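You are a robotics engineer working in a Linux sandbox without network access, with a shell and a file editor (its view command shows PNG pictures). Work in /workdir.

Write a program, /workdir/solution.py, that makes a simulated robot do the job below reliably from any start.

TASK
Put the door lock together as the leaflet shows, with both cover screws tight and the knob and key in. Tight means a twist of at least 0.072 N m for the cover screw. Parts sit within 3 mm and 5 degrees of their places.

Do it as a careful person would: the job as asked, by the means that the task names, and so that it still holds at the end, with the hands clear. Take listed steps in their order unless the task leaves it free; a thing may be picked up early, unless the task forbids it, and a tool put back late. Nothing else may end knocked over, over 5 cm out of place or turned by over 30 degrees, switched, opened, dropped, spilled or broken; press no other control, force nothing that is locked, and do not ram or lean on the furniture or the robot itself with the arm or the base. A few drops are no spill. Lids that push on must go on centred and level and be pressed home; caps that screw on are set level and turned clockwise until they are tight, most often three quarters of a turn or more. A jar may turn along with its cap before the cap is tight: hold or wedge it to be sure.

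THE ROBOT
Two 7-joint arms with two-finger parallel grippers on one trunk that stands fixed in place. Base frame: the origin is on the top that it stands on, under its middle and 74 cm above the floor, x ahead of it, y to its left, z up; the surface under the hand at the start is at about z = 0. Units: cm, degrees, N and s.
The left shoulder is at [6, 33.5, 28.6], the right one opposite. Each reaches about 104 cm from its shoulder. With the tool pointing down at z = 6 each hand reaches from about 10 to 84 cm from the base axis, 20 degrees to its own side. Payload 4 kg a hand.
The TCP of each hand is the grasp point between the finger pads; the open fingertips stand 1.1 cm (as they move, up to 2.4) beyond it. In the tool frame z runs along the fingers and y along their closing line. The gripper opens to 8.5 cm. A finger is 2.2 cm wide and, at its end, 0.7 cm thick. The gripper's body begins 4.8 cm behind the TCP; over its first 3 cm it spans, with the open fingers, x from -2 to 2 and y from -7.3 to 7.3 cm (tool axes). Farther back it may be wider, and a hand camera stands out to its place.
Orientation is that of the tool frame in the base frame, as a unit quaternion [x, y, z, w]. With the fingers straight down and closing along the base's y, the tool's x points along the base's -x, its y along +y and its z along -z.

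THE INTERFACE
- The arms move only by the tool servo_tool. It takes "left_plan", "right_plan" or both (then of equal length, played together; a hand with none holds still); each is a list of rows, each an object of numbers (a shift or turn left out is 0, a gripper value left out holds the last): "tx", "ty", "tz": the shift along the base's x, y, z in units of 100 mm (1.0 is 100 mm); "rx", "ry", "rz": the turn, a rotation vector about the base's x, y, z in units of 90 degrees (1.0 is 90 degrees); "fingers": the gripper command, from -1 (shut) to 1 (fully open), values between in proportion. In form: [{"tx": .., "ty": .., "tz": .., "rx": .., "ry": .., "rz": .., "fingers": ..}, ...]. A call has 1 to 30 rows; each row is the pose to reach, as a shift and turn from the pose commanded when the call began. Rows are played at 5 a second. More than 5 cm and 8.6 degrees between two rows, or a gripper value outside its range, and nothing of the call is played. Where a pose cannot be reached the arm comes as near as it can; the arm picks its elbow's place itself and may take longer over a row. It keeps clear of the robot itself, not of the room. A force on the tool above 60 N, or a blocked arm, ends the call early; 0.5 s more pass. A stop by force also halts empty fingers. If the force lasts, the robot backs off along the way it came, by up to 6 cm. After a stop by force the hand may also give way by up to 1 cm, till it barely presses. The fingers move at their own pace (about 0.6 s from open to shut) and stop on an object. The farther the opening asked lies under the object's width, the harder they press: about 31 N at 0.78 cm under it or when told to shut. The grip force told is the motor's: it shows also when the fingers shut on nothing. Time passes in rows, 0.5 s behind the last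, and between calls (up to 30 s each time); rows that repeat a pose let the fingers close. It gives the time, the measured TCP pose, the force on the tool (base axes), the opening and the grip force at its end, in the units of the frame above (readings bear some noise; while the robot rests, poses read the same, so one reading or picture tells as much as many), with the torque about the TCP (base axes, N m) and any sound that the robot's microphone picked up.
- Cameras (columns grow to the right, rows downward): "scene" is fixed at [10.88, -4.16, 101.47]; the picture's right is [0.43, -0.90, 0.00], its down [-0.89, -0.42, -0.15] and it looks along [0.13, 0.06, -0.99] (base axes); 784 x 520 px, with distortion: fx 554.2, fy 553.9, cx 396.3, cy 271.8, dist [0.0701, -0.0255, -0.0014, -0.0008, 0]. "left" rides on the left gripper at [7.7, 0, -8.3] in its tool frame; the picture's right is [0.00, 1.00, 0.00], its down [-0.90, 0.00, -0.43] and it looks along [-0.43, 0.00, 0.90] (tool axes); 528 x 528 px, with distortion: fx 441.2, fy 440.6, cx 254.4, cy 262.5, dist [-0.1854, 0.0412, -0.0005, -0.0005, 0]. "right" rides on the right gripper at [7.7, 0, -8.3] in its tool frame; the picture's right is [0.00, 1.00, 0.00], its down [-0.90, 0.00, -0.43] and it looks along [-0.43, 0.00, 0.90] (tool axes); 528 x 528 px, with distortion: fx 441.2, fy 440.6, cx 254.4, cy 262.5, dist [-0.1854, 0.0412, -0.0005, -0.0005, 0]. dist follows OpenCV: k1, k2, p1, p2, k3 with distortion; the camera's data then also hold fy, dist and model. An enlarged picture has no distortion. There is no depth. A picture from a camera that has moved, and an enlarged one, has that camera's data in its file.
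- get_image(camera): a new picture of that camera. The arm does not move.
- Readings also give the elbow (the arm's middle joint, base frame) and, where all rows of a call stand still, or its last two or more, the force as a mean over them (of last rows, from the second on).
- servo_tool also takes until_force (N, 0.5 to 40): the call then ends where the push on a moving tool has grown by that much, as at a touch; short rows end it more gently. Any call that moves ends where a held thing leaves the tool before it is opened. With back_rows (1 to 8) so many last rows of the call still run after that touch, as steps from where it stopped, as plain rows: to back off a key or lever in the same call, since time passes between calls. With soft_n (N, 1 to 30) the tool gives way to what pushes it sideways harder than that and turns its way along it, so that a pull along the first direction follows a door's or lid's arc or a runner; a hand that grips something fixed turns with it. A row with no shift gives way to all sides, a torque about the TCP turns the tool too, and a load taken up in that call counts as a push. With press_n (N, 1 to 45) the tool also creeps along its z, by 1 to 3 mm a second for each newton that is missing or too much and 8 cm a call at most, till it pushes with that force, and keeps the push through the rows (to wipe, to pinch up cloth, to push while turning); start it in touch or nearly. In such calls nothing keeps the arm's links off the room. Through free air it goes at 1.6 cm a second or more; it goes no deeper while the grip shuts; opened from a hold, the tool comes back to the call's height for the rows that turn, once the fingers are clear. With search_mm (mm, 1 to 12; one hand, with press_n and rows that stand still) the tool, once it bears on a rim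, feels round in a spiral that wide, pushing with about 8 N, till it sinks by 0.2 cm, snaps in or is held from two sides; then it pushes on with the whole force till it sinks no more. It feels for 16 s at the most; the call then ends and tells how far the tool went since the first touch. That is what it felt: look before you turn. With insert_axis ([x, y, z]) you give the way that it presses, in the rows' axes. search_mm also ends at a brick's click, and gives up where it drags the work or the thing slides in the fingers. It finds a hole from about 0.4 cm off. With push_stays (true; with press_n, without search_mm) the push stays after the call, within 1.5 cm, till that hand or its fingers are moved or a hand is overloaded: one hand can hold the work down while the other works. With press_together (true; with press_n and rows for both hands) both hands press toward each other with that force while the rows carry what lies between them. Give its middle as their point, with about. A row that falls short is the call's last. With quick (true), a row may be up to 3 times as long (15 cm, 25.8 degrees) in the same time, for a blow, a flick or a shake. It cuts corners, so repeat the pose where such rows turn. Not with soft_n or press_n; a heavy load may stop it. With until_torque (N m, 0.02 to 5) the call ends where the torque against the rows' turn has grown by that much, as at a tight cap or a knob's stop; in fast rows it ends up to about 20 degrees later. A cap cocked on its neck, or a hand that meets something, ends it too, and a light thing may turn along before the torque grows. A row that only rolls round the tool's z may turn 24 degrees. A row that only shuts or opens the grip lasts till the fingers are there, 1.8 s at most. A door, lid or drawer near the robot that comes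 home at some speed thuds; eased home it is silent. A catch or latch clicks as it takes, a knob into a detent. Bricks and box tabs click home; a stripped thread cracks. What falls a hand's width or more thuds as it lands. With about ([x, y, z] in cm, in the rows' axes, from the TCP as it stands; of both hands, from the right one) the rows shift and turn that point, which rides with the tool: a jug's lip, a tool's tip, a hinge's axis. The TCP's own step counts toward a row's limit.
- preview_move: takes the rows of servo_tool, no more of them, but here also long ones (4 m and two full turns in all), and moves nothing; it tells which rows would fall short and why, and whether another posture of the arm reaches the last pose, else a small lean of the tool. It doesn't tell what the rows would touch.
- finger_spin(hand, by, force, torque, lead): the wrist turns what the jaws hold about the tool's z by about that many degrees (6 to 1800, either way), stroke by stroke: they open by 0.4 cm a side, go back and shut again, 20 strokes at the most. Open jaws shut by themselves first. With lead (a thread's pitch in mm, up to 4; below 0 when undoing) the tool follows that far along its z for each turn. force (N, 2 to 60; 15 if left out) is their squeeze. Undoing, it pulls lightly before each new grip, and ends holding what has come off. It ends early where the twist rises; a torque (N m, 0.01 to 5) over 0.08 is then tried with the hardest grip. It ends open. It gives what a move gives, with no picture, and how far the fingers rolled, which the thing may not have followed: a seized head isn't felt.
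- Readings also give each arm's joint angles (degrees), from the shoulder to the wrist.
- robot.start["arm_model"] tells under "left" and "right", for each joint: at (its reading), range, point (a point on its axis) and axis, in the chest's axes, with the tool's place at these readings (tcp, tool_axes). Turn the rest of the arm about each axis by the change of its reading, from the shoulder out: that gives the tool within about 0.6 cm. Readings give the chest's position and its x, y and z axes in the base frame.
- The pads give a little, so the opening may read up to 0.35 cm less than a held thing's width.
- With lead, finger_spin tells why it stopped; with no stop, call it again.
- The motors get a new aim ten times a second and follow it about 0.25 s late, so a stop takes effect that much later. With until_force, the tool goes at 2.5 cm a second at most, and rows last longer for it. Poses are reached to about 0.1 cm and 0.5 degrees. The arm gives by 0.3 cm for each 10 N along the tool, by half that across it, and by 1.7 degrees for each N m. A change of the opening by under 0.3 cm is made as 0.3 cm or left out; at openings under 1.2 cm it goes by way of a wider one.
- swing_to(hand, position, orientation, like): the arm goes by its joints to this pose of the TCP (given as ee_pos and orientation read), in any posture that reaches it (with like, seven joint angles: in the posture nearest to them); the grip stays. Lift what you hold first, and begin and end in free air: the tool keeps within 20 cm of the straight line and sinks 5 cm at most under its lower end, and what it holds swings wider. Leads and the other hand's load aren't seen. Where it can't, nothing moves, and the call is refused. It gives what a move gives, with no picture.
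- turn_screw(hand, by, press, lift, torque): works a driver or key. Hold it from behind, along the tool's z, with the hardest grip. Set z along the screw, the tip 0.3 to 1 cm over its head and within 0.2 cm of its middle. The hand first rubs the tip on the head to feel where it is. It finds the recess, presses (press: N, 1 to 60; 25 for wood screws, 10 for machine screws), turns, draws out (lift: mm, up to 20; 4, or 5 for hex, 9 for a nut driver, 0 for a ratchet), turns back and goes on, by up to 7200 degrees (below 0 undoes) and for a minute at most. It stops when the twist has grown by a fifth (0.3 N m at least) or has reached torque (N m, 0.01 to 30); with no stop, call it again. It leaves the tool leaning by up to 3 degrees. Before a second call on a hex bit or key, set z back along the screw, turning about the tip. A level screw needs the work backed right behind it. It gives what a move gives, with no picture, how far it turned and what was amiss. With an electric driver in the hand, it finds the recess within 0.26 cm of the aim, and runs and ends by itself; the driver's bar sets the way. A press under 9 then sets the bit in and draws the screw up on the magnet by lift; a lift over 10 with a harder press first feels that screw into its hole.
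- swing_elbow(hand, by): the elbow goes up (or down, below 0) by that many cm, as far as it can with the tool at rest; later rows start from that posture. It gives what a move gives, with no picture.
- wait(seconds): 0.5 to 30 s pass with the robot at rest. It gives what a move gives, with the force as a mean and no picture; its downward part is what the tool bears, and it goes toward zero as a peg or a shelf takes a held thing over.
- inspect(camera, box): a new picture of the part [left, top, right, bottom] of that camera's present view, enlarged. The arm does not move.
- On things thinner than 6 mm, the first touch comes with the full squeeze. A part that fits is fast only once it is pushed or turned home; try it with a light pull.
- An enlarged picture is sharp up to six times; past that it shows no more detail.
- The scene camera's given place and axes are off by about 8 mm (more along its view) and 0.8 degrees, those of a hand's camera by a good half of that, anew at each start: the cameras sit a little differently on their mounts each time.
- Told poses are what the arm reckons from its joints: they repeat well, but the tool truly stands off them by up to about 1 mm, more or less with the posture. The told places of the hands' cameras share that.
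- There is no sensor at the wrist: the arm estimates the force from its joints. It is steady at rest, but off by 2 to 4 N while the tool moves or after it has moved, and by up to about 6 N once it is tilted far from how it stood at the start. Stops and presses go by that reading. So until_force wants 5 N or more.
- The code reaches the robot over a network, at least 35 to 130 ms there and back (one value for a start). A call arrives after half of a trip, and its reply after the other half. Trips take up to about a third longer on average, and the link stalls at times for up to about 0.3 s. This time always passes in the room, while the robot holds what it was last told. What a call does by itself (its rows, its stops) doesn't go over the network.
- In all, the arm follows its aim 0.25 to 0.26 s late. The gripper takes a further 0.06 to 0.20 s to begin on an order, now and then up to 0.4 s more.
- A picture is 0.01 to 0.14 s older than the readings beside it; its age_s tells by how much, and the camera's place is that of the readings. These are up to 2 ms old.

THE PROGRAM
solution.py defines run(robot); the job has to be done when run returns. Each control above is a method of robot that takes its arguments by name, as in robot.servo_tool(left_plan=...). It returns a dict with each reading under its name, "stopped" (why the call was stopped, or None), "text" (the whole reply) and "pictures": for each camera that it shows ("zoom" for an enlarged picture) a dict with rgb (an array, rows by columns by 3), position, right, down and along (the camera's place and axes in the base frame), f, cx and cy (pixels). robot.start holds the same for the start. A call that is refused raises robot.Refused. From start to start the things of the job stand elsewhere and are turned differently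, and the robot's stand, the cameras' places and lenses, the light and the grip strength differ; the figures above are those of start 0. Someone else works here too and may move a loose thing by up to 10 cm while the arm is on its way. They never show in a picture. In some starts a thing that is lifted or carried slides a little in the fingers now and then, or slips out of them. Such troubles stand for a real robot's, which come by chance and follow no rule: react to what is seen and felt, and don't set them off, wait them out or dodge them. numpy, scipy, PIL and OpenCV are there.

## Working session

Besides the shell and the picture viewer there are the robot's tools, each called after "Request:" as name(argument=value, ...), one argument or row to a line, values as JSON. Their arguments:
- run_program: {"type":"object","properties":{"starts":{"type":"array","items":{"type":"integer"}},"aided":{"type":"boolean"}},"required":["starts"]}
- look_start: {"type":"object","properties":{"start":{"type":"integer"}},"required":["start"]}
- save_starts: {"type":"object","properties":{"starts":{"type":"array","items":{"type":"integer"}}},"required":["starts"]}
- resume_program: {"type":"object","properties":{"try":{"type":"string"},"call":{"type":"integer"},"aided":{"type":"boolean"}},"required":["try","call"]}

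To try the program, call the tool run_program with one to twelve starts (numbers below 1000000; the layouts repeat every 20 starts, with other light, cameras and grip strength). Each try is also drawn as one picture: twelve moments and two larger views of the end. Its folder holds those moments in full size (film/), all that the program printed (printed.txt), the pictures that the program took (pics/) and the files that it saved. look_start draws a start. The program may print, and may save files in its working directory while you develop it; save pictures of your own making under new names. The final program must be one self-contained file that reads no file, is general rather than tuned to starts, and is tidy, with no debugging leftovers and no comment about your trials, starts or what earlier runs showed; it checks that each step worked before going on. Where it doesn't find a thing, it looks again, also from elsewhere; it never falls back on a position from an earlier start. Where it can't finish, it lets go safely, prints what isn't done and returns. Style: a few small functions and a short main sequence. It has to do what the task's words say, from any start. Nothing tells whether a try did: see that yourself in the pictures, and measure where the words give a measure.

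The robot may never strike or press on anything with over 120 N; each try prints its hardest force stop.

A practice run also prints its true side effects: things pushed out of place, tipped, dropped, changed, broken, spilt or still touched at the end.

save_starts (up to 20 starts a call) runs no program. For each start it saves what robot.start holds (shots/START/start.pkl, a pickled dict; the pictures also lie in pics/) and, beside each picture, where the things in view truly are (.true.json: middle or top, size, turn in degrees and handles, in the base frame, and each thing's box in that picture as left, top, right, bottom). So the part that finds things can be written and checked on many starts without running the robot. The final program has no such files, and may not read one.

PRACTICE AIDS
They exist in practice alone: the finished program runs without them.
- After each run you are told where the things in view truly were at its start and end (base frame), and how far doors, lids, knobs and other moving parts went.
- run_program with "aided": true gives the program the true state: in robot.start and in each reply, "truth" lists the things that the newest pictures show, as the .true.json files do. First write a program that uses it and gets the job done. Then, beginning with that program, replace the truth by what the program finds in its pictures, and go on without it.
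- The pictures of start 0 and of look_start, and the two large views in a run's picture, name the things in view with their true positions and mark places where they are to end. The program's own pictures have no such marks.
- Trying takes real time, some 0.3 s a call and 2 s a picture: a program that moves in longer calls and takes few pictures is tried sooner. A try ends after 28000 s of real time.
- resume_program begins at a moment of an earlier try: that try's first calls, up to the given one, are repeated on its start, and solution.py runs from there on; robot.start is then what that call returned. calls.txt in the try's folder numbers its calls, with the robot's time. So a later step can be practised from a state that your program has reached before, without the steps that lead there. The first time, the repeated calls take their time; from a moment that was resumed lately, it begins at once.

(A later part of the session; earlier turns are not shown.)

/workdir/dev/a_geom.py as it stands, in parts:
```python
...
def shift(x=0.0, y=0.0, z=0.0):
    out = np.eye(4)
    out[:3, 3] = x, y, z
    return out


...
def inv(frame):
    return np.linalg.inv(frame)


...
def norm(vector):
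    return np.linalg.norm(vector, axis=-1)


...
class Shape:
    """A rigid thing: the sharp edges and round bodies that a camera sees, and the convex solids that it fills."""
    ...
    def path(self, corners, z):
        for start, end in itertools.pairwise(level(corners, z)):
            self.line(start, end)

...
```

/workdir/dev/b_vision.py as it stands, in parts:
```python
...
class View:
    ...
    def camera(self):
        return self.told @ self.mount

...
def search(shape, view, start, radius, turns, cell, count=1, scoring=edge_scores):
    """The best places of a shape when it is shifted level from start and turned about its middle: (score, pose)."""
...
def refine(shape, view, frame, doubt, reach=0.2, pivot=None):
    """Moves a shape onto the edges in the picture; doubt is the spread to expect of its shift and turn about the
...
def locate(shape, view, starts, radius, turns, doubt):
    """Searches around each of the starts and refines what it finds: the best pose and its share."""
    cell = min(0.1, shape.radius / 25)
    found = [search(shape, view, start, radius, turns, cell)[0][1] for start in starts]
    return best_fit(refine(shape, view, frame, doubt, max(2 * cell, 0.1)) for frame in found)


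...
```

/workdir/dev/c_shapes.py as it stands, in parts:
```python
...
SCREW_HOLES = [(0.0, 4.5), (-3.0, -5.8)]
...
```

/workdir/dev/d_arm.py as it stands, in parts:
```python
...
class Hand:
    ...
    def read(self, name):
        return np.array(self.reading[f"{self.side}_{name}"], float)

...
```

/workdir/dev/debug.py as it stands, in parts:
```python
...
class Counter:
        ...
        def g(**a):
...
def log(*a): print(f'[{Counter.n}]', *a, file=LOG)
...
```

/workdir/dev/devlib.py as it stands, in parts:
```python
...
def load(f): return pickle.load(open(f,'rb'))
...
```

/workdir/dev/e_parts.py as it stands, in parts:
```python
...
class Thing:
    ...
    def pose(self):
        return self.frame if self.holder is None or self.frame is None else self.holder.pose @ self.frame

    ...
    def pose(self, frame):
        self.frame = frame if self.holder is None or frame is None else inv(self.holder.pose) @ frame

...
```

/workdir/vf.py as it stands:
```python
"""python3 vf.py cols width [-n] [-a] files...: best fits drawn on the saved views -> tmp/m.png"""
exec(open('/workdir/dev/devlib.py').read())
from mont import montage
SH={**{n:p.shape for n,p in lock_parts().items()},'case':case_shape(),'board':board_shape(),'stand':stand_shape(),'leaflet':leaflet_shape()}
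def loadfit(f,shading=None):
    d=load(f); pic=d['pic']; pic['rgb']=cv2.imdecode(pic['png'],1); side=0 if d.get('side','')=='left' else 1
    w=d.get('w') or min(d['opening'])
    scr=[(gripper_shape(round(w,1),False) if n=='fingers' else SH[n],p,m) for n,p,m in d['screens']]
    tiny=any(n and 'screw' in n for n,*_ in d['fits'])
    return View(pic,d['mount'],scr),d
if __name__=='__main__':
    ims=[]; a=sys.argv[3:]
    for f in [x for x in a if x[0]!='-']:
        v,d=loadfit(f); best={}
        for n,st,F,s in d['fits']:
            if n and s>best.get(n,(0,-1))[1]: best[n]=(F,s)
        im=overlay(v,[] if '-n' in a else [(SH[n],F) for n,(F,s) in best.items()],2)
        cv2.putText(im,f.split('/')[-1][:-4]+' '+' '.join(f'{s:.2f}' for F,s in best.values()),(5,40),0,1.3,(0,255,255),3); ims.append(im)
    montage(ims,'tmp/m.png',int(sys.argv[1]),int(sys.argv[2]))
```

View /workdir/tmp/m.png

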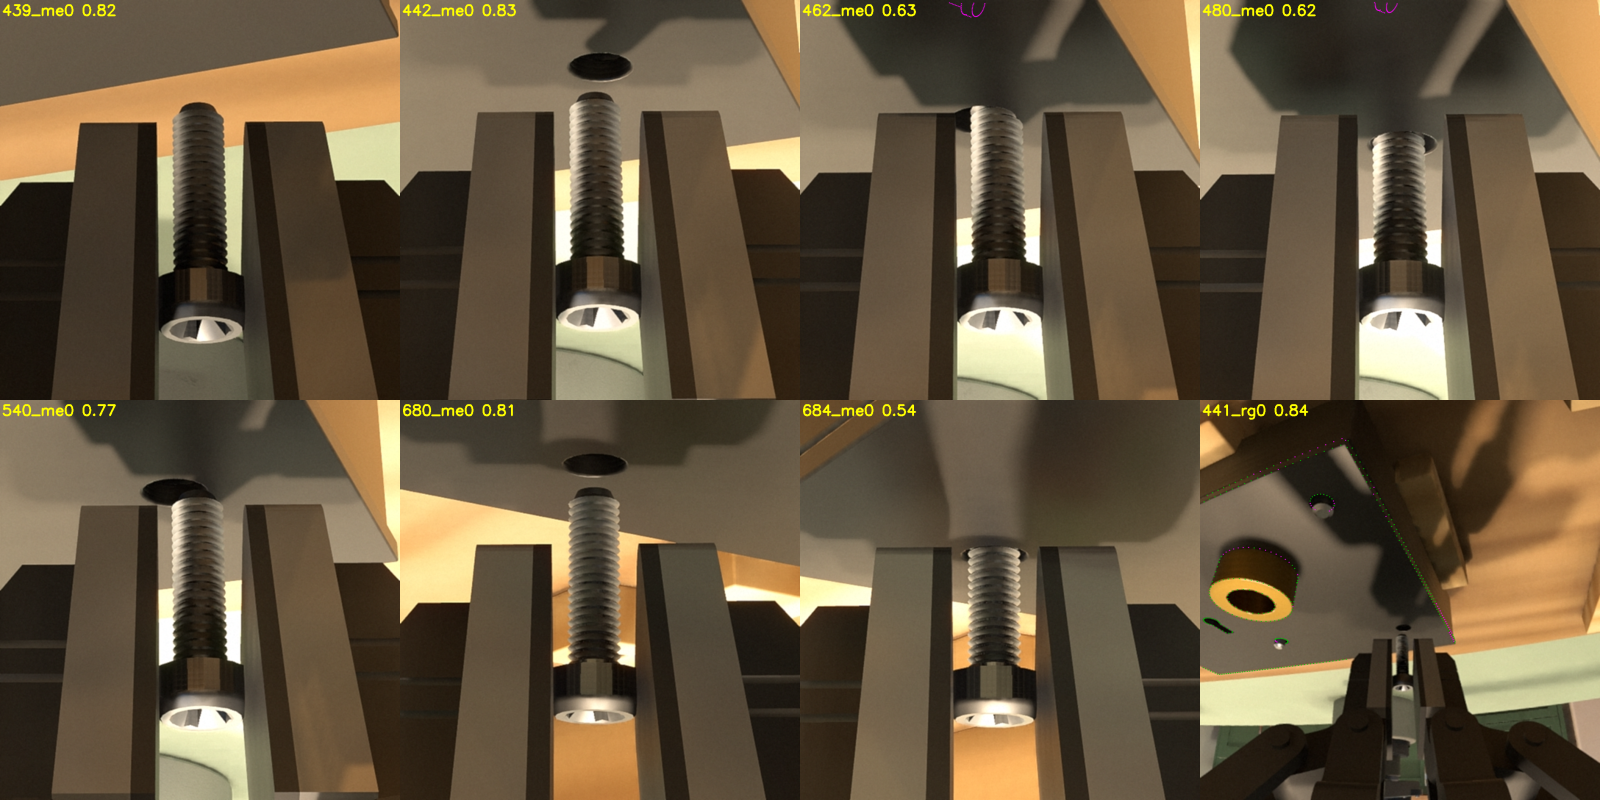

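```bash
cd /workdir && sed -n 1,94p dev/b_vision.py; cat dev/devlib.py; ls -d runs/*/fits | tr '\n' ' '; df -h /workdir | tail -1
```

```text
# ---------------------------------------------------------------- seeing

def in_sight(points, eye, screens, shape):
    """The numbers of those points (base frame) of a shape that no other of the screens hides from the eye."""
    keep = np.arange(len(points))
    for screen, place, margin in screens:
        if screen is not shape:
            keep = keep[~screen.hides(carry(inv(place), points[keep]), carry(inv(place), eye), margin)]
    return keep


class View:
    """One picture, with its camera and the things known to stand in the way."""

    def __init__(self, picture, mount=np.eye(4), screens=()):
        self.picture, self.mount, self.screens = picture, mount, list(screens)
        self.told = np.eye(4)
        self.told[:3] = np.c_[picture["right"], picture["down"], picture["along"], picture["position"]]
        self.focal = np.array([picture["f"], picture.get("fy", picture["f"])])
        self.centre = np.array([picture["cx"], picture["cy"]])
        self.lens = picture.get("dist")
        self.rgb = picture["rgb"]
        self.size = np.array(self.rgb.shape[1::-1])
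        smooth = cv2.GaussianBlur(self.rgb.astype(np.float32), (0, 0), 0.9)
        self.slopes = [cv2.Sobel(smooth, cv2.CV_32F, *d, ksize=3, scale=1 / 8) for d in ((1, 0), (0, 1))]
        self.noise = float(np.median(norm(self.slopes[0])))
        self.by_direction = None

    @property
    def camera(self):
        return self.told @ self.mount

    def turned_by(self, frame):
        """The same picture in a world that is moved by this frame and has nothing in the way."""
        other = copy.copy(self)
        other.told, other.screens = frame @ self.told, []
        return other

    def ignore_known_edges(self):
        """Wipes the edges of the things that are known to be there from what later searches go by."""
        unknown = np.ones(self.rgb.shape[:2], np.uint8)
        for shape, place, _ in self.screens:
            radius = round(0.16 * self.scale(place[:3, 3]))
            for pixel in self.edges(shape, place)[1].round().astype(int).tolist():
                cv2.circle(unknown, pixel, radius, 0, -1)
        self.by_direction = [strength * unknown for strength in self.direction_maps()]

    def pixels(self, points, frame=np.eye(4)):
        return self.project(carry(inv(self.camera) @ frame, points))

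    def project(self, points):
        flat = points[..., :2] / np.maximum(points[..., 2:], 0.1)
        if self.lens is not None:
            k1, k2, p1, p2, _ = self.lens
            x, y = flat[..., 0], flat[..., 1]
            r2 = np.minimum(x * x + y * y, 1.2)
            grow = 1 + k1 * r2 + k2 * r2 * r2
            flat = np.stack([x * grow + 2 * p1 * x * y + p2 * (r2 + 2 * x * x),
                             y * grow + 2 * p2 * x * y + p1 * (r2 + 2 * y * y)], axis=-1)
        return flat * self.focal + self.centre

    def scale(self, point):
        """Pixels to a cm at this point."""
        return self.focal[0] / max(carry(inv(self.camera), point)[2], 1.0)

    def shows(self, pixels, border=3):
        return ((pixels > border) & (pixels < self.size - 1 - border)).all(axis=-1)

    def edges(self, shape, frame, whole=False):
        """The shape's visible edge points (own frame), their pixels, their normals and their numbers."""
        eye = carry(inv(frame), self.camera[:3, 3])
        points, tangents = shape.all_edges(eye)
        at = self.pixels(points, frame)
        along = self.pixels(points + 0.01 * tangents, frame) - at
        keep = np.flatnonzero((whole | self.shows(at)) & (norm(along) > 0.003 * self.scale(frame[:3, 3])))
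        keep = keep[~shape.hides(points[keep], eye)]
        if not whole:
            keep = keep[in_sight(carry(frame, points[keep]), self.camera[:3, 3], self.screens, shape)]
        along = along[keep] / norm(along[keep])[:, None]
        return points[keep], at[keep], np.c_[-along[:, 1], along[:, 0]], keep

    def strength(self, slope):
        slope = np.maximum(slope - 1.5 * self.noise, 0)
        return slope / (slope + 4.0)

    def nearest_edges(self, at, normals, reach):
        """For each pixel the offset along its normal to the best edge within reach, and that edge's strength."""
        if not len(at):
            return np.zeros(0), np.zeros(0)
        offsets = np.arange(-np.ceil(reach) - 1, np.ceil(reach) + 1.1, 0.5)
        grid = (at[:, None] + offsets[:, None] * normals[:, None]).astype(np.float32)
        gx, gy = (cv2.remap(g, grid, None, cv2.INTER_CUBIC) for g in self.slopes)
import pickle, sys; sys.path.append("/workdir")
for f in ['a_geom','b_vision','c_shapes','dims']: exec(compile(open(f'/workdir/dev/{f}.py').read(),f,'exec'))
def load(f): return pickle.load(open(f,'rb'))
def overlay(view, items, up=1):
    im=cv2.cvtColor(view.rgb,cv2.COLOR_RGB2BGR)
    if up!=1: im=cv2.resize(im,None,fx=up,fy=up,interpolation=cv2.INTER_CUBIC)
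    for shape,frame in items:
        p,at,n,_=view.edges(shape,frame)
        off,w=view.nearest_edges(at,n,max(1.5,0.03*view.scale(frame[:3,3])))
        ok=(w>0.2)&(np.abs(off)<max(0.04*view.scale(frame[:3,3]),1.0))
        for a,o in zip(at,ok):
            cv2.circle(im,tuple(np.round(((a+.5)*up-.5)*16).astype(int)),14,(0,200,0) if o else (255,0,255),-1,cv2.LINE_AA,4)
    return im
class Fixed(Shape):
    counts=None; rec=None
    def __init__(s,sp,h=1.0): super().__init__(sp); s.k=0; s.fast=Fixed.counts is not None
    def count(s,l):
        if Fixed.counts is None: n=super().count(l); Fixed.rec.append(n); return n
        s.k+=1; return Fixed.counts[s.k-1]
    def solid(s,c):
        if not s.fast: super().solid(c)
def fit_dims(build, d, free, groups, mounts, fit_mount, reaches, doubt=(1,1,0.05,0.05,0.05,5), vd=0.03, dd=0.2):
    """groups: list of [views(list of (view,mountkey,stopkey)), frame]"""
    d=dict(d); d0=dict(d)
    stops=sorted({s for g in groups for _,_,s in g[0]}); mk=sorted(mounts)
    nd,ng=len(free),len(groups)
    sig=np.r_[[dd]*nd, np.tile(doubt,ng), np.tile([.5,.5,.5,.5,.5,.5] if fit_mount else [1e-5]*6,len(mk)), np.tile([vd]*3+[vd*2]*3,len(stops))]
    x=np.zeros(len(sig))
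    def place(x,gi,v,m,s):
        o=nd+6*ng; a=o+6*mk.index(m); b=o+6*len(mk)+6*stops.index(s)
        return inv(v.told@mounts[m]@motion(x[a:a+6])@motion(x[b:b+6]))@groups[gi][1]@motion(x[nd+6*gi:nd+6*gi+6])
    for reach in reaches:
        d={**d0,**{k:d0[k]+x[i] for i,k in enumerate(free)}}
        Fixed.counts=None; Fixed.rec=[]; sh=build(d,Fixed); Fixed.counts=Fixed.rec
        alt=[build({**d,k:d[k]+1e-3},Fixed) for k in free]
        A=np.diag(sig**-2.0); b=-x/sig**2; res=[]
        for gi,g in enumerate(groups):
            for v,m,s in g[0]:
                P=place(x,gi,v,m,s); v.mount=inv(v.told)@groups[gi][1]@motion(x[nd+6*gi:nd+6*gi+6])@inv(P)
                pts,at,nr,keep=v.edges(sh,v.camera@P)
                if not len(pts): continue
                sc=v.scale((v.camera@P)[:3,3]); span=max(reach*sc,1.5)
                off,w=v.nearest_edges(at,nr,span)
                J=np.zeros((len(x),len(pts))); eye=inv(P)[:3,3]
                for i,a in enumerate(alt): J[i]=((v.project(carry(P,a.all_edges(eye)[0][keep]))-at)*nr).sum(1)/1e-3
                o=nd+6*ng
                for i in [*range(nd+6*gi,nd+6*gi+6),*range(o+6*mk.index(m),o+6*mk.index(m)+6),*range(o+6*len(mk)+6*stops.index(s),o+6*len(mk)+6*stops.index(s)+6)]:
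                    y=x.copy(); y[i]+=1e-3; J[i]=((v.project(carry(place(y,gi,v,m,s),pts))-at)*nr).sum(1)/1e-3
                W=w/(1+(off/(0.35*span))**2)**2/max(.5*span,1)**2
                A+=(J*W)@J.T; b+=(J*W)@off; res.append(np.median(np.abs(off[w>.3])) if (w>.3).any() else 0)
        x+=np.linalg.solve(A,b)
    sd=np.sqrt(np.diag(np.linalg.inv(A)))
    d={**d0,**{k:d0[k]+x[i] for i,k in enumerate(free)}}
    print(' '.join(f'{k}={d[k]:.3f}({sd[i]*1000:.0f})' for i,k in enumerate(free)))
    o=nd+6*ng
    for gi,g in enumerate(groups): g[1]=g[1]@motion(x[nd+6*gi:nd+6*gi+6]); print('pose',np.round(as_six(g[1]),3))
    if fit_mount:
        for i,m in enumerate(mk): mounts[m]=mounts[m]@motion(x[o+6*i:o+6*i+6]); print(m,np.round(as_six(mounts[m]),3),np.round(sd[o+6*i:o+6*i+6],3))

    print('median res',np.round(res,2))
    return d
np.set_printoptions(suppress=True,linewidth=200)
import json, glob
def truths(k):
    out={}
    for f in glob.glob(f'/workdir/shots/{k%20}/pics/*.true.json'):
        j=json.load(open(f))
        for t in (j if isinstance(j,list) else j['things']): out[(t['name'],tuple(t.get('centre',t.get('top',[0]))))]=t
    return list(out.values())
for f in sorted(glob.glob('/workdir/dev/[d-y]_*.py')): exec(compile(open(f).read(),f,'exec'))
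class FakeRobot:
    class Refused(Exception): pass
    def __init__(s,k): s.start=load(f'/workdir/shots/{k%20}/start.pkl')
class Emu:
    """a lookout with zooms emulated from the stitched tiles"""
    def __init__(s,run,n):
        d=load(f'{run}/s{n}.pkl'); s.d=d; s.view=View(d['pic'],d['mount']); s.case=d['case']
        T=[View(load(f'{run}/s{n}_{i}{j}.pkl')['pic'],d['mount']) for i in range(3) for j in range(3)]
        s.f=1300; N=1800; s.big=np.zeros((N,N,3),np.uint8); s.N=N
        for t in T:
            k=t.focal/s.f; M=np.array([[k[0],0,t.centre[0]-k[0]*N/2],[0,k[1],t.centre[1]-k[1]*N/2]])
            w=cv2.warpAffine(t.rgb,M,(N,N),flags=cv2.INTER_CUBIC|cv2.WARP_INVERSE_MAP,borderMode=cv2.BORDER_REPLICATE)
            m=cv2.warpAffine(np.pad(np.ones(np.array(t.rgb.shape[:2])-24,np.uint8),12),M,(N,N),flags=cv2.INTER_NEAREST|cv2.WARP_INVERSE_MAP)>0
            m&=w.max(2)>0; s.big[m]=w[m]
    def zoom(s,points,margin,screens=()):
        c=carry(inv(s.view.camera),points); p=c[:,:2]/c[:,2:]*s.f+s.N/2
        h=int(max((p.max(0)-p.min(0)).max()/2+margin*s.f/c[:,2].mean(),130)); m=np.clip((p.max(0)+p.min(0))/2,h,s.N-h).astype(int)
        pic=dict(s.d['pic'],rgb=s.big[m[1]-h:m[1]+h,m[0]-h:m[0]+h].copy(),f=s.f,fy=s.f,cx=s.N/2-m[0]+h,cy=s.N/2-m[1]+h,dist=None)
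        return View(pic,s.d['mount'],screens)
runs/010_start0/fits runs/012_start0/fits runs/012_start6/fits runs/013_start2/fits runs/013_start6/fits runs/014_start6/fits runs/015_start6/fits runs/016_start6/fits runs/017_start6/fits runs/018_start6/fits runs/019_start6/fits runs/020_start6/fits runs/021_start6/fits runs/022_start6/fits runs/023_start6/fits runs/024_start6/fits runs/026_start6/fits runs/028_start0/fits runs/028_start1/fits runs/028_start2/fits runs/028_start3/fits runs/030_start0/fits runs/030_start1/fits runs/030_start2/fits runs/030_start3/fits runs/030_start4/fits runs/030_start5/fits runs/030_start7/fits runs/030_start8/fits runs/033_start10/fits runs/033_start2/fits runs/033_start4/fits runs/033_start5/fits runs/033_start6/fits runs/033_start7/fits runs/033_start8/fits runs/033_start9/fits runs/035_start10/fits runs/035_start11/fits runs/035_start12/fits runs/035_start4/fits runs/035_start5/fits runs/035_start6/fits runs/035_start7/fits runs/035_start8/fits runs/036_start11/fits runs/036_start13/fits runs/036_start14/fits runs/036_start15/fits runs/036_start2/fits runs/036_start4/fits runs/036_start5/fits runs/036_start9/fits runs/037_start0/fits runs/037_start1/fits runs/037_start13/fits runs/037_start14/fits runs/037_start2/fits runs/037_start3/fits runs/037_start4/fits runs/037_start5/fits runs/038_start10/fits runs/038_start16/fits runs/038_start17/fits runs/038_start6/fits runs/038_start7/fits runs/038_start8/fits runs/039_start7/fits runs/040_start8/fits runs/041_start8/fits runs/042_start8/fits runs/043_start11/fits runs/043_start13/fits runs/043_start14/fits runs/043_start16/fits runs/043_start17/fits runs/043_start18/fits runs/043_start19/fits runs/043_start6/fits runs/044_start13/fits runs/047_start17/fits runs/048_start40/fits runs/048_start41/fits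 runs/048_start42/fits runs/048_start43/fits runs/048_start44/fits runs/048_start45/fits runs/048_start47/fits runs/048_start48/fits /dev/vda        252G   13G   69G  16% /
```

```bash
cd /workdir && cat > dev/t58.py <<'E'
"""screw insertion: where the hole really was, against what local hole fit and contact height predict"""
import sys,re,os; A=sys.argv[1:]; sys.argv=['x']
exec(open('/workdir/vf.py').read().split("if __name__")[0])
ring=Shape(0.03); ring.ring(0,0,0.3,0)
for r in A:
    L=[(int(m[1]),m[2]) for l in open(r+'/log.txt') if (m:=re.match(r'\[(\d+)\] +(.*)',l))]
    L=[x for x in L if x[1].startswith(('measure','creep','PLAN','====='))]
    part=None
    for i,(n,t) in enumerate(L):
        if t.startswith('PLAN'): part=t[5:12]
        if part and part.startswith('screw') and t.startswith('measure') and L[i+1][1].startswith('creep') and 0.6<float(L[i+1][1].split()[1])<1.2:
            j=i+1
            while j<len(L) and L[j][1].startswith('creep'): j+=1
            if j==len(L) or not L[j][1].startswith('measure'): continue
            cr=[x[1] for x in L[i+1:j]]; left=lambda c: float(c.split('[')[1].split(']')[0].split()[2])
            try: v,d=loadfit(f'{r}/fits/{n:03d}_me0.pkl'); v2,_=loadfit(f'{r}/fits/{L[j][0]:03d}_me0.pkl')
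            except Exception as e: continue
            F=max(d['fits'],key=lambda f:f[3])[2]; F=inv(pose(roll=180)@inv(v.camera))@F
            C=d['case']; hole=SCREW_HOLES[int(part[-1])-1]; H=C@shift(*hole,2.55); v.screens=[]
            G,s=locate(ring,v,[H],0.6,[0],(0.2,0.2,0.005,.1,.1,.1)) if 0 else refine(ring,v,search(ring,v,H,0.6,[0],0.02)[0][1],(0.2,0.2,0.005,.1,.1,.1),0.05)
            ray=F[:3,3]-v.camera[:3,3]; ray/=norm(ray); g=ray[:2]/norm(ray[:2]); R=np.array([g,[-g[1],g[0]]])
            dh=R@(G-H)[:2,3]
            went=R@(F[:2,3]+(v2.camera-v.camera)[:2,3]-H[:2,3]); zend=F[2,3]+(v2.camera-v.camera)[2,3]-H[2,3]
            first='True' in cr[0]; last='True' in cr[-1] or left(cr[-1])<.2
            stops=[left(c)-(0.1 if k==0 else .15)+2.05-2.55 for k,c in enumerate(cr) if 'False' in c and float(c.split()[1])>0]
            zc=max(stops) if stops else np.nan
            dd=zc/np.tan(np.arcsin(-ray[2]))
            print(r[5:],n,part[-1],'el %2.0f'%np.degrees(np.arcsin(-ray[2])),'hole %5.2f %5.2f (%.2f)'%(*dh,s),'zc %5.2f dd %5.2f'%(zc,dd),'taps',len(cr)//2,'IN ' if last else 'out','at %5.2f %5.2f %5.2f'%(*went,zend),' resid %5.2f %5.2f'%(went[0]-dh[0],went[1]-dh[1]))
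E
python3 dev/t58.py runs/043_* runs/048_* 2>&1 | cut -c1-150
```

```text
Traceback (most recent call last):
  File "/workdir/dev/t58.py", line 20, in <module>
    G,s=locate(ring,v,[H],0.6,[0],(0.2,0.2,0.005,.1,.1,.1)) if 0 else refine(ring,v,search(ring,v,H,0.6,[0],0.02)[0][1],(0.2,0.2,0.005,.1,.1,.1),0.05)
                                                                                    ~~~~~~^^^^^^^^^^^^^^^^^^^^^^^
  File "b_vision", line 185, in search
  File "a_geom", line 105, in middle
ValueError: zero-size array to reduction operation minimum which has no identity
```

```bash
cd /workdir && sed -i 's/^ring=Shape(0.03); ring.ring(0,0,0.3,0)/ring=Shape(0.03); ring.ring(0,0,0.3,0); ring.slab(circle(0,0,0.3,10),-0.25,0)/' dev/t58.py && python3 dev/t58.py runs/043_* runs/048_* 2>&1 | cut -c1-150
```

```text
043_start11 388 1 el 18 hole  0.04 -0.04 (0.98) zc -0.31 dd -0.94 taps 3 IN  at  0.14  0.06 -0.62  resid  0.10  0.10
043_start11 463 2 el 25 hole  0.06 -0.01 (0.97) zc   nan dd   nan taps 0 IN  at  0.07 -0.06 -0.64  resid  0.01 -0.05
043_start14 402 1 el 25 hole  0.02 -0.01 (0.96) zc   nan dd   nan taps 0 IN  at  0.01  0.12 -0.62  resid -0.01  0.13
043_start14 468 2 el 25 hole  0.02  0.02 (0.81) zc   nan dd   nan taps 0 IN  at -0.01  0.05 -0.76  resid -0.02  0.03
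043_start16 335 1 el 21 hole  0.02  0.01 (0.98) zc -0.32 dd -0.85 taps 1 IN  at -0.06 -0.02 -0.54  resid -0.07 -0.04
043_start16 385 2 el 26 hole  0.05  0.03 (0.98) zc -0.19 dd -0.39 taps 1 IN  at  0.00 -0.02 -0.71  resid -0.05 -0.05
043_start17 311 1 el 22 hole  0.05  0.04 (0.98) zc   nan dd   nan taps 0 IN  at  0.11 -0.09 -0.58  resid  0.06 -0.13
043_start17 350 2 el 29 hole  0.05  0.02 (0.95) zc   nan dd   nan taps 0 IN  at  0.01 -0.02 -0.58  resid -0.04 -0.04
043_start18 296 1 el 19 hole  0.03  0.01 (0.91) zc  0.01 dd  0.03 taps 3 IN  at  0.21 -0.03 -0.61  resid  0.18 -0.04
043_start18 342 2 el 20 hole  0.01 -0.00 (1.00) zc   nan dd   nan taps 0 IN  at  0.03 -0.08 -0.61  resid  0.02 -0.08
043_start19 432 1 el 19 hole  0.04  0.02 (1.00) zc   nan dd   nan taps 0 IN  at  0.07 -0.01 -0.60  resid  0.03 -0.03
043_start6 300 1 el 19 hole  0.04  0.03 (0.95) zc -0.21 dd -0.61 taps 1 IN  at -0.01  0.13 -0.71  resid -0.04  0.10
043_start6 318 1 el 19 hole  0.04  0.01 (0.98) zc -0.21 dd -0.61 taps 1 IN  at  0.00 -0.07 -0.60  resid -0.04 -0.08
043_start6 336 1 el 19 hole  0.05  0.01 (0.95) zc   nan dd   nan taps 0 IN  at  0.06  0.02 -0.58  resid  0.01  0.00
043_start6 352 1 el 19 hole  0.03  0.02 (1.00) zc   nan dd   nan taps 0 IN  at -0.01 -0.10 -0.55  resid -0.04 -0.12
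043_start6 428 2 el 26 hole  0.02  0.01 (1.00) zc   nan dd   nan taps 0 IN  at -0.02  0.08 -0.71  resid -0.03  0.07
048_start40 305 1 el 18 hole  0.01  0.05 (0.96) zc   nan dd   nan taps 0 IN  at -0.00  0.08 -0.58  resid -0.02  0.03
048_start40 337 2 el 26 hole  0.00  0.02 (0.87) zc -0.26 dd -0.52 taps 1 IN  at -0.01  0.01 -0.73  resid -0.01 -0.00
048_start41 300 1 el 19 hole  0.03 -0.00 (1.00) zc -0.16 dd -0.46 taps 2 IN  at  0.25 -0.17 -0.56  resid  0.22 -0.16
048_start41 316 1 el 19 hole  0.04  0.01 (1.00) zc -0.13 dd -0.38 taps 8 out at -0.12  0.31  0.02  resid -0.16  0.30
048_start41 344 1 el 19 hole  0.04  0.01 (1.00) zc -0.17 dd -0.49 taps 1 IN  at  0.07 -0.07 -0.38  resid  0.03 -0.08
048_start41 442 2 el 25 hole  0.08  0.01 (0.92) zc -0.05 dd -0.11 taps 8 out at  0.32  0.14 -0.33  resid  0.23  0.13
048_start41 470 2 el 25 hole  0.12 -0.01 (0.98) zc -0.06 dd -0.13 taps 3 IN  at  0.31 -0.07 -0.71  resid  0.20 -0.06
048_start41 492 2 el 25 hole  0.10 -0.00 (0.91) zc -0.05 dd -0.11 taps 8 out at  0.01  0.20 -0.15  resid -0.09  0.21
048_start41 520 2 el 24 hole  0.10  0.05 (0.91) zc -0.07 dd -0.16 taps 8 out at  0.42  0.38 -0.10  resid  0.33  0.34
048_start41 680 2 el 20 hole  0.06  0.01 (1.00) zc   nan dd   nan taps 0 IN  at -0.04 -0.12 -0.58  resid -0.10 -0.13
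048_start42 281 1 el 27 hole  0.04  0.02 (0.96) zc   nan dd   nan taps 0 IN  at -0.02 -0.08 -0.65  resid -0.06 -0.10
048_start42 337 2 el 27 hole  0.05 -0.02 (1.00) zc   nan dd   nan taps 0 IN  at  0.03 -0.04 -0.56  resid -0.01 -0.02
048_start43 283 1 el 20 hole  0.01  0.02 (0.94) zc   nan dd   nan taps 0 IN  at  0.05 -0.07 -0.56  resid  0.04 -0.09
048_start43 334 2 el 20 hole  0.03 -0.01 (1.00) zc   nan dd   nan taps 0 IN  at -0.00  0.05 -0.75  resid -0.03  0.05
048_start43 350 2 el 19 hole  0.03  0.01 (1.00) zc -0.25 dd -0.72 taps 1 IN  at  0.03  0.08 -0.68  resid  0.00  0.07
048_start43 364 2 el 19 hole  0.06  0.02 (0.98) zc   nan dd   nan taps 0 IN  at  0.03  0.19 -0.68  resid -0.04  0.17
048_start43 376 2 el 19 hole  0.06  0.03 (0.92) zc   nan dd   nan taps 0 IN  at  0.01  0.06 -0.69  resid -0.05  0.03
048_start43 424 2 el 27 hole  0.03  0.02 (1.00) zc -0.20 dd -0.40 taps 1 IN  at  0.00  0.04 -0.55  resid -0.03  0.02
048_start44 417 1 el 24 hole  0.01  0.01 (0.98) zc   nan dd   nan taps 0 IN  at -0.02  0.05 -0.67  resid -0.03  0.04
048_start44 728 2 el 19 hole -0.03 -0.01 (0.97) zc   nan dd   nan taps 0 IN  at  0.05 -0.02 -0.52  resid  0.09 -0.01
048_start45 312 1 el 18 hole -0.05  0.01 (1.00) zc -0.38 dd -1.16 taps 8 IN  at  0.22 -0.10 -0.58  resid  0.26 -0.11
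048_start45 344 1 el 18 hole  0.03  0.01 (0.94) zc   nan dd   nan taps 0 IN  at -0.01 -0.03 -0.49  resid -0.04 -0.05
048_start45 499 2 el 21 hole  0.05  0.05 (0.98) zc  0.02 dd  0.05 taps 8 IN  at -0.19 -0.04 -0.66  resid -0.24 -0.08
048_start47 345 1 el 22 hole  0.13  0.07 (0.78) zc   nan dd   nan taps 0 IN  at -0.02 -0.05 -0.64  resid -0.16 -0.12
048_start47 391 2 el 21 hole  0.03  0.01 (1.00) zc -0.02 dd -0.05 taps 4 IN  at  0.18  0.01 -0.63  resid  0.15  0.00
048_start48 280 1 el 20 hole  0.03  0.02 (0.99) zc -0.21 dd -0.57 taps 1 IN  at  0.01  0.07 -0.67  resid -0.02  0.05
048_start48 335 2 el 26 hole  0.08  0.01 (0.97) zc  0.00 dd  0.00 taps 3 IN  at  0.13 -0.02 -0.76  resid  0.05 -0.04
```

```bash
cd /workdir && python3 - <<'E'
s=open('dev/t58.py').read()
s=s.replace("('measure','creep','PLAN','=====')","('measure','creep','PLAN','=====','shut')").replace("        if t.startswith('PLAN'): part=t[5:12]","        if t.startswith('PLAN'): part=t[5:12]; pz=t.split()[5]\n        if t.startswith('shut'): pk=L[i-1][1].split(' F')[0].split(); pk=pk[2][0]+' '+pk[-1].strip(']')+pk[-2]*(pk[-1]==']')+' w'+t.split()[1]")
s=s.replace("'el %2.0f'%np.degrees(np.arcsin(-ray[2])),'hole %5.2f %5.2f (%.2f)'%(*dh,s),'zc %5.2f dd %5.2f'%(zc,dd)","pk,pz,'hole %5.2f'%dh[0],'zc %5.2f'%zc").replace("'at %5.2f %5.2f %5.2f'%(*went,zend),","")
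open('dev/t58.py','w').write(s)
E
python3 dev/t58.py runs/03[678]_* runs/043_* runs/048_* 2>&1 | cut -c1-120 | awk '{k=$1" "$3" "$4" "$5; if(k!=p) print; p=k}' | sort -k5 -n | sed 's/_start/_/'
```

```text
                                                                     ~~^^^
    if t.startswith('shut'): pk=L[i-1][1].split(' F')[0].split(); pk=pk[2][0]+' '+pk[-1].strip(']')+pk[-2]*(pk[-1]==']')
  File "/workdir/dev/t58.py", line 11, in <module>
IndexError: list index out of range
Traceback (most recent call last):
```

```bash
cd /workdir && python3 - <<'E'
s=open('dev/t58.py').read()
i=s.index("        if t.startswith('shut')"); j=s.index("\n",i)
s=s[:i]+"        if t.startswith('shut') and L[i-1][1].startswith('creep'): c=L[i-1][1]; pk=c.split()[2][0]+' %.2f'%(float(c.split('[')[1].split(']')[0].split()[2])-.3)"+s[j:]
s=s.replace("L[i+1][1].startswith('creep') and","i+1<len(L) and L[i+1][1].startswith('creep') and")
open('dev/t58.py','w').write(s)
E
python3 dev/t58.py runs/03[678]_* runs/043_* runs/048_* 2>&1 | cut -c1-120 | awk '{k=$1" "$3" "$4" "$5; if(k!=p) print; p=k}' | sort -k5 -n | sed 's/_start/_/' | awk '$13>0 && $12>0 || 1' | awk '{print $1,$3,$4,$5,"pz",$6,"zc",$10,"t"$12,$13,$15}' | column -c 170
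```

```text
bash: column: command not found
```

```bash
cd /workdir && python3 dev/t58.py runs/03[678]_* runs/043_* runs/048_* > tmp/t58.txt 2>&1; cat tmp/t58.txt | awk '{k=$1" "$3" "$4" "$5; if(k!=p) print; p=k}' | sort -k5 -n | sed 's/_start/_/' | awk '{printf "%s %s%s zc %s t%s %s %s%s", $1,$4,$5,$10,$12,$13,$15,(NR%3?" | ":"\n")}'
```

```text
037_5 T-0.24 zc nan t0 IN -0.01 | 043_6 T-0.22 zc -0.21 t1 IN -0.04 | 037_5 T-0.19 zc 0.08 t5 IN -0.19
037_0 T-0.18 zc nan t1 IN 0.08 | 043_14 T-0.18 zc nan t0 IN -0.02 | 036_5 T-0.16 zc 0.23 t8 out -0.24
037_1 T-0.15 zc nan t0 IN 0.00 | 037_2 F-0.15 zc nan t0 IN -0.07 | 043_14 T-0.15 zc nan t0 IN -0.01
043_6 T-0.15 zc nan t0 IN -0.03 | 036_15 F-0.13 zc nan t0 IN -0.06 | 048_42 F-0.13 zc nan t0 IN -0.01
048_47 T-0.13 zc nan t0 IN -0.16 | 036_14 F-0.12 zc 0.07 t8 out -0.14 | 036_2 F-0.12 zc nan t0 IN 0.05
037_2 T-0.11 zc nan t0 IN -0.07 | 048_42 T-0.11 zc nan t0 IN -0.06 | 048_43 F-0.10 zc nan t0 IN 0.04
048_43 T-0.10 zc -0.20 t1 IN -0.03 | 036_9 T-0.09 zc nan t0 IN -0.01 | 036_2 F-0.08 zc nan t0 IN -0.01
043_16 T-0.07 zc -0.32 t1 IN -0.07 | 048_44 F-0.07 zc nan t0 IN -0.03 | 036_9 F-0.05 zc nan t0 IN 0.08
048_40 F-0.05 zc nan t0 IN -0.02 | 048_48 F-0.05 zc -0.21 t1 IN -0.02 | 037_0 F-0.04 zc nan t0 IN -0.05
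037_3 T-0.04 zc nan t0 IN -0.02 | 037_4 T-0.03 zc nan t0 IN -0.02 | 037_5 F-0.03 zc nan t0 IN -0.09
043_11 F-0.01 zc -0.31 t3 IN 0.10 | 043_16 T-0.01 zc -0.19 t1 IN -0.05 | 043_17 F-0.01 zc nan t0 IN -0.04
043_18 F-0.01 zc nan t0 IN 0.02 | 048_45 F-0.01 zc 0.02 t8 IN -0.24 | 037_4 F0.00 zc -0.24 t1 IN -0.03
043_19 F0.00 zc nan t0 IN 0.03 | 048_43 F0.00 zc nan t0 IN -0.03 | 048_44 F0.00 zc nan t0 IN 0.09
037_1 F0.01 zc 0.00 t5 IN -0.00 | 037_3 F0.01 zc nan t0 IN -0.06 | 043_11 F0.01 zc nan t0 IN 0.01
043_17 T0.02 zc nan t0 IN 0.06 | 036_15 F0.03 zc nan t0 IN 0.00 | 037_3 T0.04 zc -0.20 t2 IN -0.19
048_45 F0.04 zc -0.38 t8 IN 0.26 | 048_48 F0.05 zc 0.00 t3 IN 0.05 | 043_18 F0.07 zc 0.01 t3 IN 0.18
048_41 F0.07 zc nan t0 IN -0.10 | 048_40 F0.09 zc -0.26 t1 IN -0.01 | 048_47 F0.09 zc -0.02 t4 IN 0.15
048_41 F0.11 zc -0.16 t2 IN 0.22 | 048_41 F0.15 zc -0.05 t8 out 0.23 | 
```

```bash
cd /workdir && f() { grep -v " reg \|was asked\|PREVIEW\|creep -0" | sed 's/  */ /g; s/ F \[.*//; s/examine/ex/; s/screw /s/; s/measure [0-9.]* (7: \([0-9.]*\)) [0-9.]*/me \1/; s/[0-9.]* ([48]: [0-9.]*) [0-9.]* //' | cut -c1-118; }; awk '/===== screw1/,/===== screw2/' runs/048_start44/log.txt | f | head -150
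```

```text
[425] ===== screw1 t 770.7
[425] PLAN s2 6.50 -25.22 0.19 | 53.0 70.0 -60.2 -> [-0. 23.] left hold 3 [-19.4 -24. 3.1 5.3]
[433] ex s2 l 6.47 -25.28 -0.06 | 51.4 70.8 -58.4 1.03
[435] ex s2 l 6.53 -25.27 -0.06 | 53.2 69.9 -60.5 0.98
[437] creep 1.94 True left [0.06 0.04 0.25]
[438] shut 0.96 24.4
[438] pick True w [0.96, 1.4]
[441] travel l [30. 11.7 5.4] err 0.37 0.2 [ 75 36 17 124 21 33 46] drift 17
[442] creep 1.48 True left [ 0.05 -0.07 0.08]
[444] PLAN s2 0.00 22.94 -0.05 | 0.0 82.7 -0.0 -> [-3. -5.8] right hold 0 [ 0. 42.7 2.5 1.9]
[452] ex s2 r -0.21 22.30 -0.05 | -26.9 79.5 30.5 1.03
[452] pick False w [2.52, 2.47]
[452] PLAN s2 -0.21 22.30 -0.05 | -26.9 79.5 30.5 -> [11.7 22.3] left hold 1 [372.2 0. 2.1 4.2]
[460] ex s2 l -0.08 22.23 -0.05 | -25.2 79.9 28.7 1.00
[462] ex s2 l -0.08 22.24 -0.05 | -26.6 79.6 30.3 1.03
[464] creep 1.94 False left [ 0.02 -0.02 0.3 ]
[465] shut 0.91 24.4
[465] pick True w [0.91, 2.47]
[468] creep 1.77 True left [ 0.01 -0.07 0.03]
[470] PLAN s2 11.75 22.20 -0.05 | -93.5 38.5 106.3 -> [-3. -5.8] right hold 0 [135.3 49.7 2.5 1.6]
[478] ex s2 r 11.22 21.75 -0.05 | -83.4 48.9 94.8 1.00
[480] ex s2 r 11.19 21.75 -0.05 | -81.8 50.3 93.0 0.98
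[482] creep 1.98 False left [0.08 0. 0.51]
[483] creep 0.51 False left [0.08 0.01 0.51]
[485] pick False w [2.47, 2.52]
[485] PLAN s2 11.19 21.75 -0.05 | -81.8 50.3 93.0 -> [-3. -5.8] right hold 0 [116.7 42.7 1.8 4.2]
[488] ex s2 r 11.20 21.79 -0.05 | -81.9 50.3 93.0 1.04
[490] ex s2 r 11.17 21.80 -0.05 | -81.9 50.3 93.1 0.90
[492] creep 2.02 False left [ 0.03 -0.04 0.56]
[493] creep 0.56 False left [0.04 0. 0.56]
[495] pick False w [2.47, 1.79]
[495] PLAN s2 11.17 21.80 -0.05 | -81.9 50.3 93.1 -> [ 2.7 13.3] left hold 2 [406.8 0. 3.1 4.5]
[503] ex s2 l 11.23 21.72 -0.05 | -81.5 50.5 92.7 1.10
[505] ex s2 l 11.26 21.72 -0.05 | -78.9 52.9 89.7 0.95
[507] creep 1.94 False left [0. 0. 0.27]
[508] shut 2.29 24.6
[508] pick True w [2.29, 1.79]
[511] creep 1.77 True left [ 0. -0. 0.06]
[513] PLAN s2 2.75 13.26 -0.05 | -93.6 38.5 106.3 -> [-3. -5.8] right hold 0 [135.4 42.7 2.5 2.2]
[521] ex s2 r 2.74 13.35 -0.05 | -97.1 34.4 110.3 1.04
[523] ex s2 r 2.77 13.31 -0.05 | -97.8 33.5 111.2 0.91
[525] creep 1.99 False left [ 0.03 -0.02 0.53]
[526] creep 0.53 False left [0.02 0.01 0.54]
[528] pick False w [3.95, 2.52]
[528] PLAN s2 2.77 13.31 -0.05 | -97.8 33.5 111.2 -> [-7. 23.] right hold 1 [297. 0. 2.1 4.6]
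[533] ex s2 r 2.86 13.17 -0.05 | -95.3 36.6 108.2 1.17
[535] ex s2 r 2.84 13.11 -0.05 | -96.0 35.8 109.1 1.09
[537] creep 1.97 False left [-0.07 0.04 0.56]
[538] creep 0.56 False left [0.01 0.05 0.58]
[540] pick False w [3.95, 2.13]
[540] PLAN s2 2.84 13.11 -0.05 | -96.0 35.8 109.1 -> [-7. 23.] left hold 2 [249. -12. 3.1 4.6]
[548] ex s2 l 2.76 13.15 -0.05 | -95.6 36.2 108.6 1.10
[550] ex s2 l 2.76 13.13 -0.05 | -97.1 34.4 110.3 1.06
[552] creep 1.97 False left [0. 0.03 0.25]
[553] shut 2.24 25.0
[553] pick True w [2.24, 2.13]
[557] creep 1.78 False left [-0.03 0. 0.05]
[559] PLAN s2 -7.08 23.01 -0.05 | 0.2 82.7 -0.2 -> [-3. -5.8] right hold 0 [-0.1 49.7 2.5 2. ]
[567] ex s2 r -7.14 23.08 -0.05 | 4.2 82.6 -4.8 0.94
[569] ex s2 r -7.19 23.05 -0.05 | -1.8 82.7 2.0 0.97
[571] creep 1.97 False left [0.07 0.07 0.52]
[572] creep 0.52 False left [0.09 0.06 0.52]
[574] pick False w [3.85, 2.52]
[574] PLAN s2 -7.19 23.05 -0.05 | -1.8 82.7 2.0 -> [-3. -5.8] right hold 0 [ 2.3 49.7 1.8 4.5]
[577] ex s2 r -7.15 23.07 -0.05 | 1.4 82.7 -1.6 1.02
[579] ex s2 r -7.15 23.04 -0.05 | 1.7 82.7 -1.9 0.95
[581] creep 2.01 False left [ 0.01 -0. 0.57]
[582] creep 0.57 False left [ 0. -0. 0.58]
[584] pick False w [3.85, 1.79]
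[584] PLAN s2 -7.15 23.04 -0.05 | 1.7 82.7 -1.9 -> [ 0.3 23.7] right hold 1 [202.5 0. 2.1 4.7]
[589] ex s2 r -7.31 22.97 -0.05 | 1.9 82.7 -2.1 1.20
[591] ex s2 r -7.40 22.91 -0.05 | 1.6 82.7 -1.8 0.91
[593] creep 1.98 False left [0.05 0.03 0.55]
[594] creep 0.55 False left [0.06 0.05 0.55]
[596] pick False w [3.85, 2.13]
[596] PLAN s2 -7.40 22.91 -0.05 | 1.6 82.7 -1.8 -> [ 0.3 23.7] left hold 2 [107.6 -12. 3.1 4.7]
[604] ex s2 l -7.11 23.10 -0.05 | 2.0 82.7 -2.3 1.08
[606] ex s2 l -7.13 23.12 -0.05 | 1.7 82.7 -1.9 1.00
[608] creep 1.95 False left [ 0.09 -0.06 0.27]
[609] shut 0.0 15.3
[611] pick False w [3.07, 2.13]
[611] PLAN s2 -7.13 23.12 -0.05 | 1.7 82.7 -1.9 -> [ 0.3 23.7] left hold 3 [137.8 -12. 3.8 4.4]
[614] ex s2 l -5.84 22.78 -0.05 | 52.2 70.5 -59.3 1.19
[614] pick False w [3.8, 2.13]
[614] PLAN s2 -5.84 22.78 -0.05 | 52.2 70.5 -59.3 -> [ 0.3 23.7] left hold 1 [ 82. -10. 2.8 4.5]
[617] ex s2 l -5.76 22.83 -0.05 | 52.4 70.4 -59.5 1.19
[619] ex s2 l -5.77 22.92 -0.05 | 52.4 70.4 -59.4 0.82
[621] creep 1.98 False left [-0.02 -0.01 0.26]
[622] shut 0.91 25.0
[622] pick True w [0.91, 2.13]
[625] creep 1.78 True left [-0.03 -0.05 0.02]
[627] PLAN s2 0.25 23.69 -0.05 | 32.5 78.1 -36.9 -> [-3. -5.8] right hold 0 [-45. 42.7 2.5 2.1]
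[635] ex s2 r 0.80 24.02 -0.05 | 42.3 74.8 -48.1 1.14
[637] ex s2 r 0.88 24.04 -0.05 | 43.9 74.1 -49.9 0.98
[639] creep 1.95 False left [ 0.03 -0.03 0.52]
[640] creep 0.52 False left [ 0.01 -0.01 0.52]
[642] pick False w [2.47, 2.52]
[642] PLAN s2 0.88 24.04 -0.05 | 43.9 74.1 -49.9 -> [ 1.3 14.7] left hold 1 [93.6 0. 2.1 4.6]
[650] ex s2 l 0.80 24.05 -0.05 | 43.4 74.3 -49.3 1.14
[652] ex s2 l 0.78 24.08 -0.05 | 43.3 74.4 -49.2 0.81
[654] creep 2.03 False left [ 0.02 -0.02 0.29]
[655] shut 0.91 24.9
[655] pick True w [0.91, 2.52]
[658] creep 1.81 True left [-0.06 0.04 0.04]
[660] PLAN s2 1.20 14.76 -0.05 | 32.1 78.2 -36.5 -> [-3. -5.8] right hold 0 [-44.6 42.7 2.5 2.3]
[668] ex s2 r 1.74 15.07 -0.05 | 41.8 74.9 -47.5 0.81
[670] ex s2 r 1.91 15.07 -0.05 | 47.7 72.5 -54.2 0.93
[672] creep 2.03 False left [-0.02 -0.04 0.53]
[673] creep 0.53 False left [-0.02 -0.02 0.53]
[675] pick False w [2.47, 2.52]
[675] PLAN s2 1.91 15.07 -0.05 | 47.7 72.5 -54.2 -> [-7. 14.] left hold 2 [43.2 0. 3.1 4.9]
[683] ex s2 l 1.99 15.09 -0.05 | 49.0 71.9 -55.7 1.04
[685] ex s2 l 1.91 15.05 -0.05 | 48.0 72.4 -54.5 1.08
[687] creep 1.90 False left [-0. -0. 0.28]
[688] shut 2.29 24.3
[688] pick True w [2.29, 2.52]
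[691] creep 1.73 True left [-0. -0.01 0.05]
[693] PLAN s2 -7.05 14.00 -0.05 | 0.2 82.7 -0.2 -> [-3. -5.8] right hold 0 [-0.1 42.7 2.5 2.6]
[701] ex s2 r -6.99 13.72 -0.05 | -3.9 82.6 4.4 1.01
[703] ex s2 r -7.00 13.74 -0.05 | -4.7 82.6 5.4 0.98
[705] creep 1.90 False left [0.05 0.03 0.55]
[706] creep 0.55 False left [0.06 0.02 0.56]
[708] pick False w [3.95, 2.52]
[708] PLAN s2 -7.00 13.74 -0.05 | -4.7 82.6 5.4 -> [-3. -5.8] left hold 0 [ 6.4 42.7 1.8 3.9]
[716] ex s2 l -6.96 13.69 -0.05 | -4.6 82.6 5.2 0.97
[718] ex s2 l -6.99 13.83 -0.05 | -3.3 82.7 3.8 1.02
[720] creep 2.00 False left [-0.01 -0. 0.3 ]
[721] shut 0.88 24.6
[721] pick True w [0.88, 2.52]
[725] me 0.81 hand 0.03 0.15 0.07 | 1.0 -0.0 -0.5 off 0.01 0.14 3.15 | 1.1 0.0 -0.1 w 0.88
[728] me 0.79 hand -0.00 -0.02 0.00 | 0.2 -0.1 -0.1 off -0.09 0.01 1.56 | 0.0 -0.0 0.0 w 0.88
[730] creep 0.74 True left [ 0.02 -0.04 -0.01]
[732] me 0.56 hand 0.00 -0.02 0.01 | -1.5 0.0 0.7 off 0.03 -0.06 0.85 | -1.5 -0.0 0.7 w 0.88
[736] ex s2 l -3.01 -5.79 1.28 | -0.6 -0.1 0.7 0.89
[736] ===== screw2 t 1651.9
```

```bash
cd /workdir && cat > dev/t59.py <<'E'
import sys,os,pickle,numpy as np,glob
for r in sys.argv[1:]:
    out=[]
    for n in 'findingtheparts deadbolt lever3 latch cover screw1 screw2 tightening knob'.split():
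        f=f'{r}/state_{n}.pkl'
        if not os.path.exists(f): continue
        st=pickle.load(open(f,'rb')); B=st['things']['board'][0]
        out.append(n[:3]+' '+'/'.join('%.2f'%(c[2,3]-1) for _,c in st['mounts']))
    print(r[-2:],'B %.2f'%(B[2,3]-1),' '.join(out))
E
python3 dev/t59.py runs/048_*
```

```text
40 B -0.00 fin 0.07/-0.00 dea 0.07/0.01 lev 0.10/0.01 lat 0.08/0.01 cov 0.12/0.01 scr 0.12/-0.03 scr 0.07/-0.03 tig 0.07/-0.08 kno 0.07/0.01
41 B -0.06 fin 0.11/-0.06 dea 0.11/-0.07 lev 0.11/-0.03 lat 0.11/-0.06 cov 0.06/-0.06 scr 0.03/-0.06 scr 0.03/-0.05 tig 0.03/-0.13 kno 0.03/-0.05
42 B -0.08 fin 0.07/-0.08 dea 0.07/-0.09 lev 0.08/-0.07 lat 0.11/-0.07 cov 0.06/-0.07 scr 0.07/-0.07 scr 0.08/-0.07 tig 0.08/-0.10 kno 0.07/-0.10
43 B 0.01 fin 0.12/0.01 dea 0.12/0.01 lev 0.14/0.03 lat 0.17/0.04 cov 0.22/0.04 scr 0.22/0.02 scr 0.22/0.01 tig 0.22/-0.09 kno 0.22/0.04
44 B -0.01 fin 0.05/-0.01 dea 0.08/-0.01 lev 0.04/-0.00 lat 0.06/-0.01 cov 0.21/-0.01 scr 0.21/-0.05 scr 0.10/-0.05 tig 0.10/-0.05 kno 0.10/-0.01
45 B 0.00 fin 0.08/0.00 dea 0.08/0.00 lev 0.10/0.03 lat 0.08/0.04 cov 0.12/0.04 scr 0.08/0.04 scr 0.08/-0.01 tig 0.08/-0.05
47 B 0.07 fin 0.12/0.07 dea 0.12/0.07 lev 0.12/0.10 lat 0.10/0.10 cov 0.17/0.10 scr 0.17/0.05 scr 0.17/0.09 tig 0.17/-0.05 kno 0.17/-0.01
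48 B -0.04 fin 0.06/-0.04 dea 0.07/-0.04 lev 0.07/-0.04 lat 0.04/0.00 cov 0.11/0.00 scr 0.11/-0.00 scr 0.11/-0.01 tig 0.11/-0.05 kno 0.11/-0.05
```

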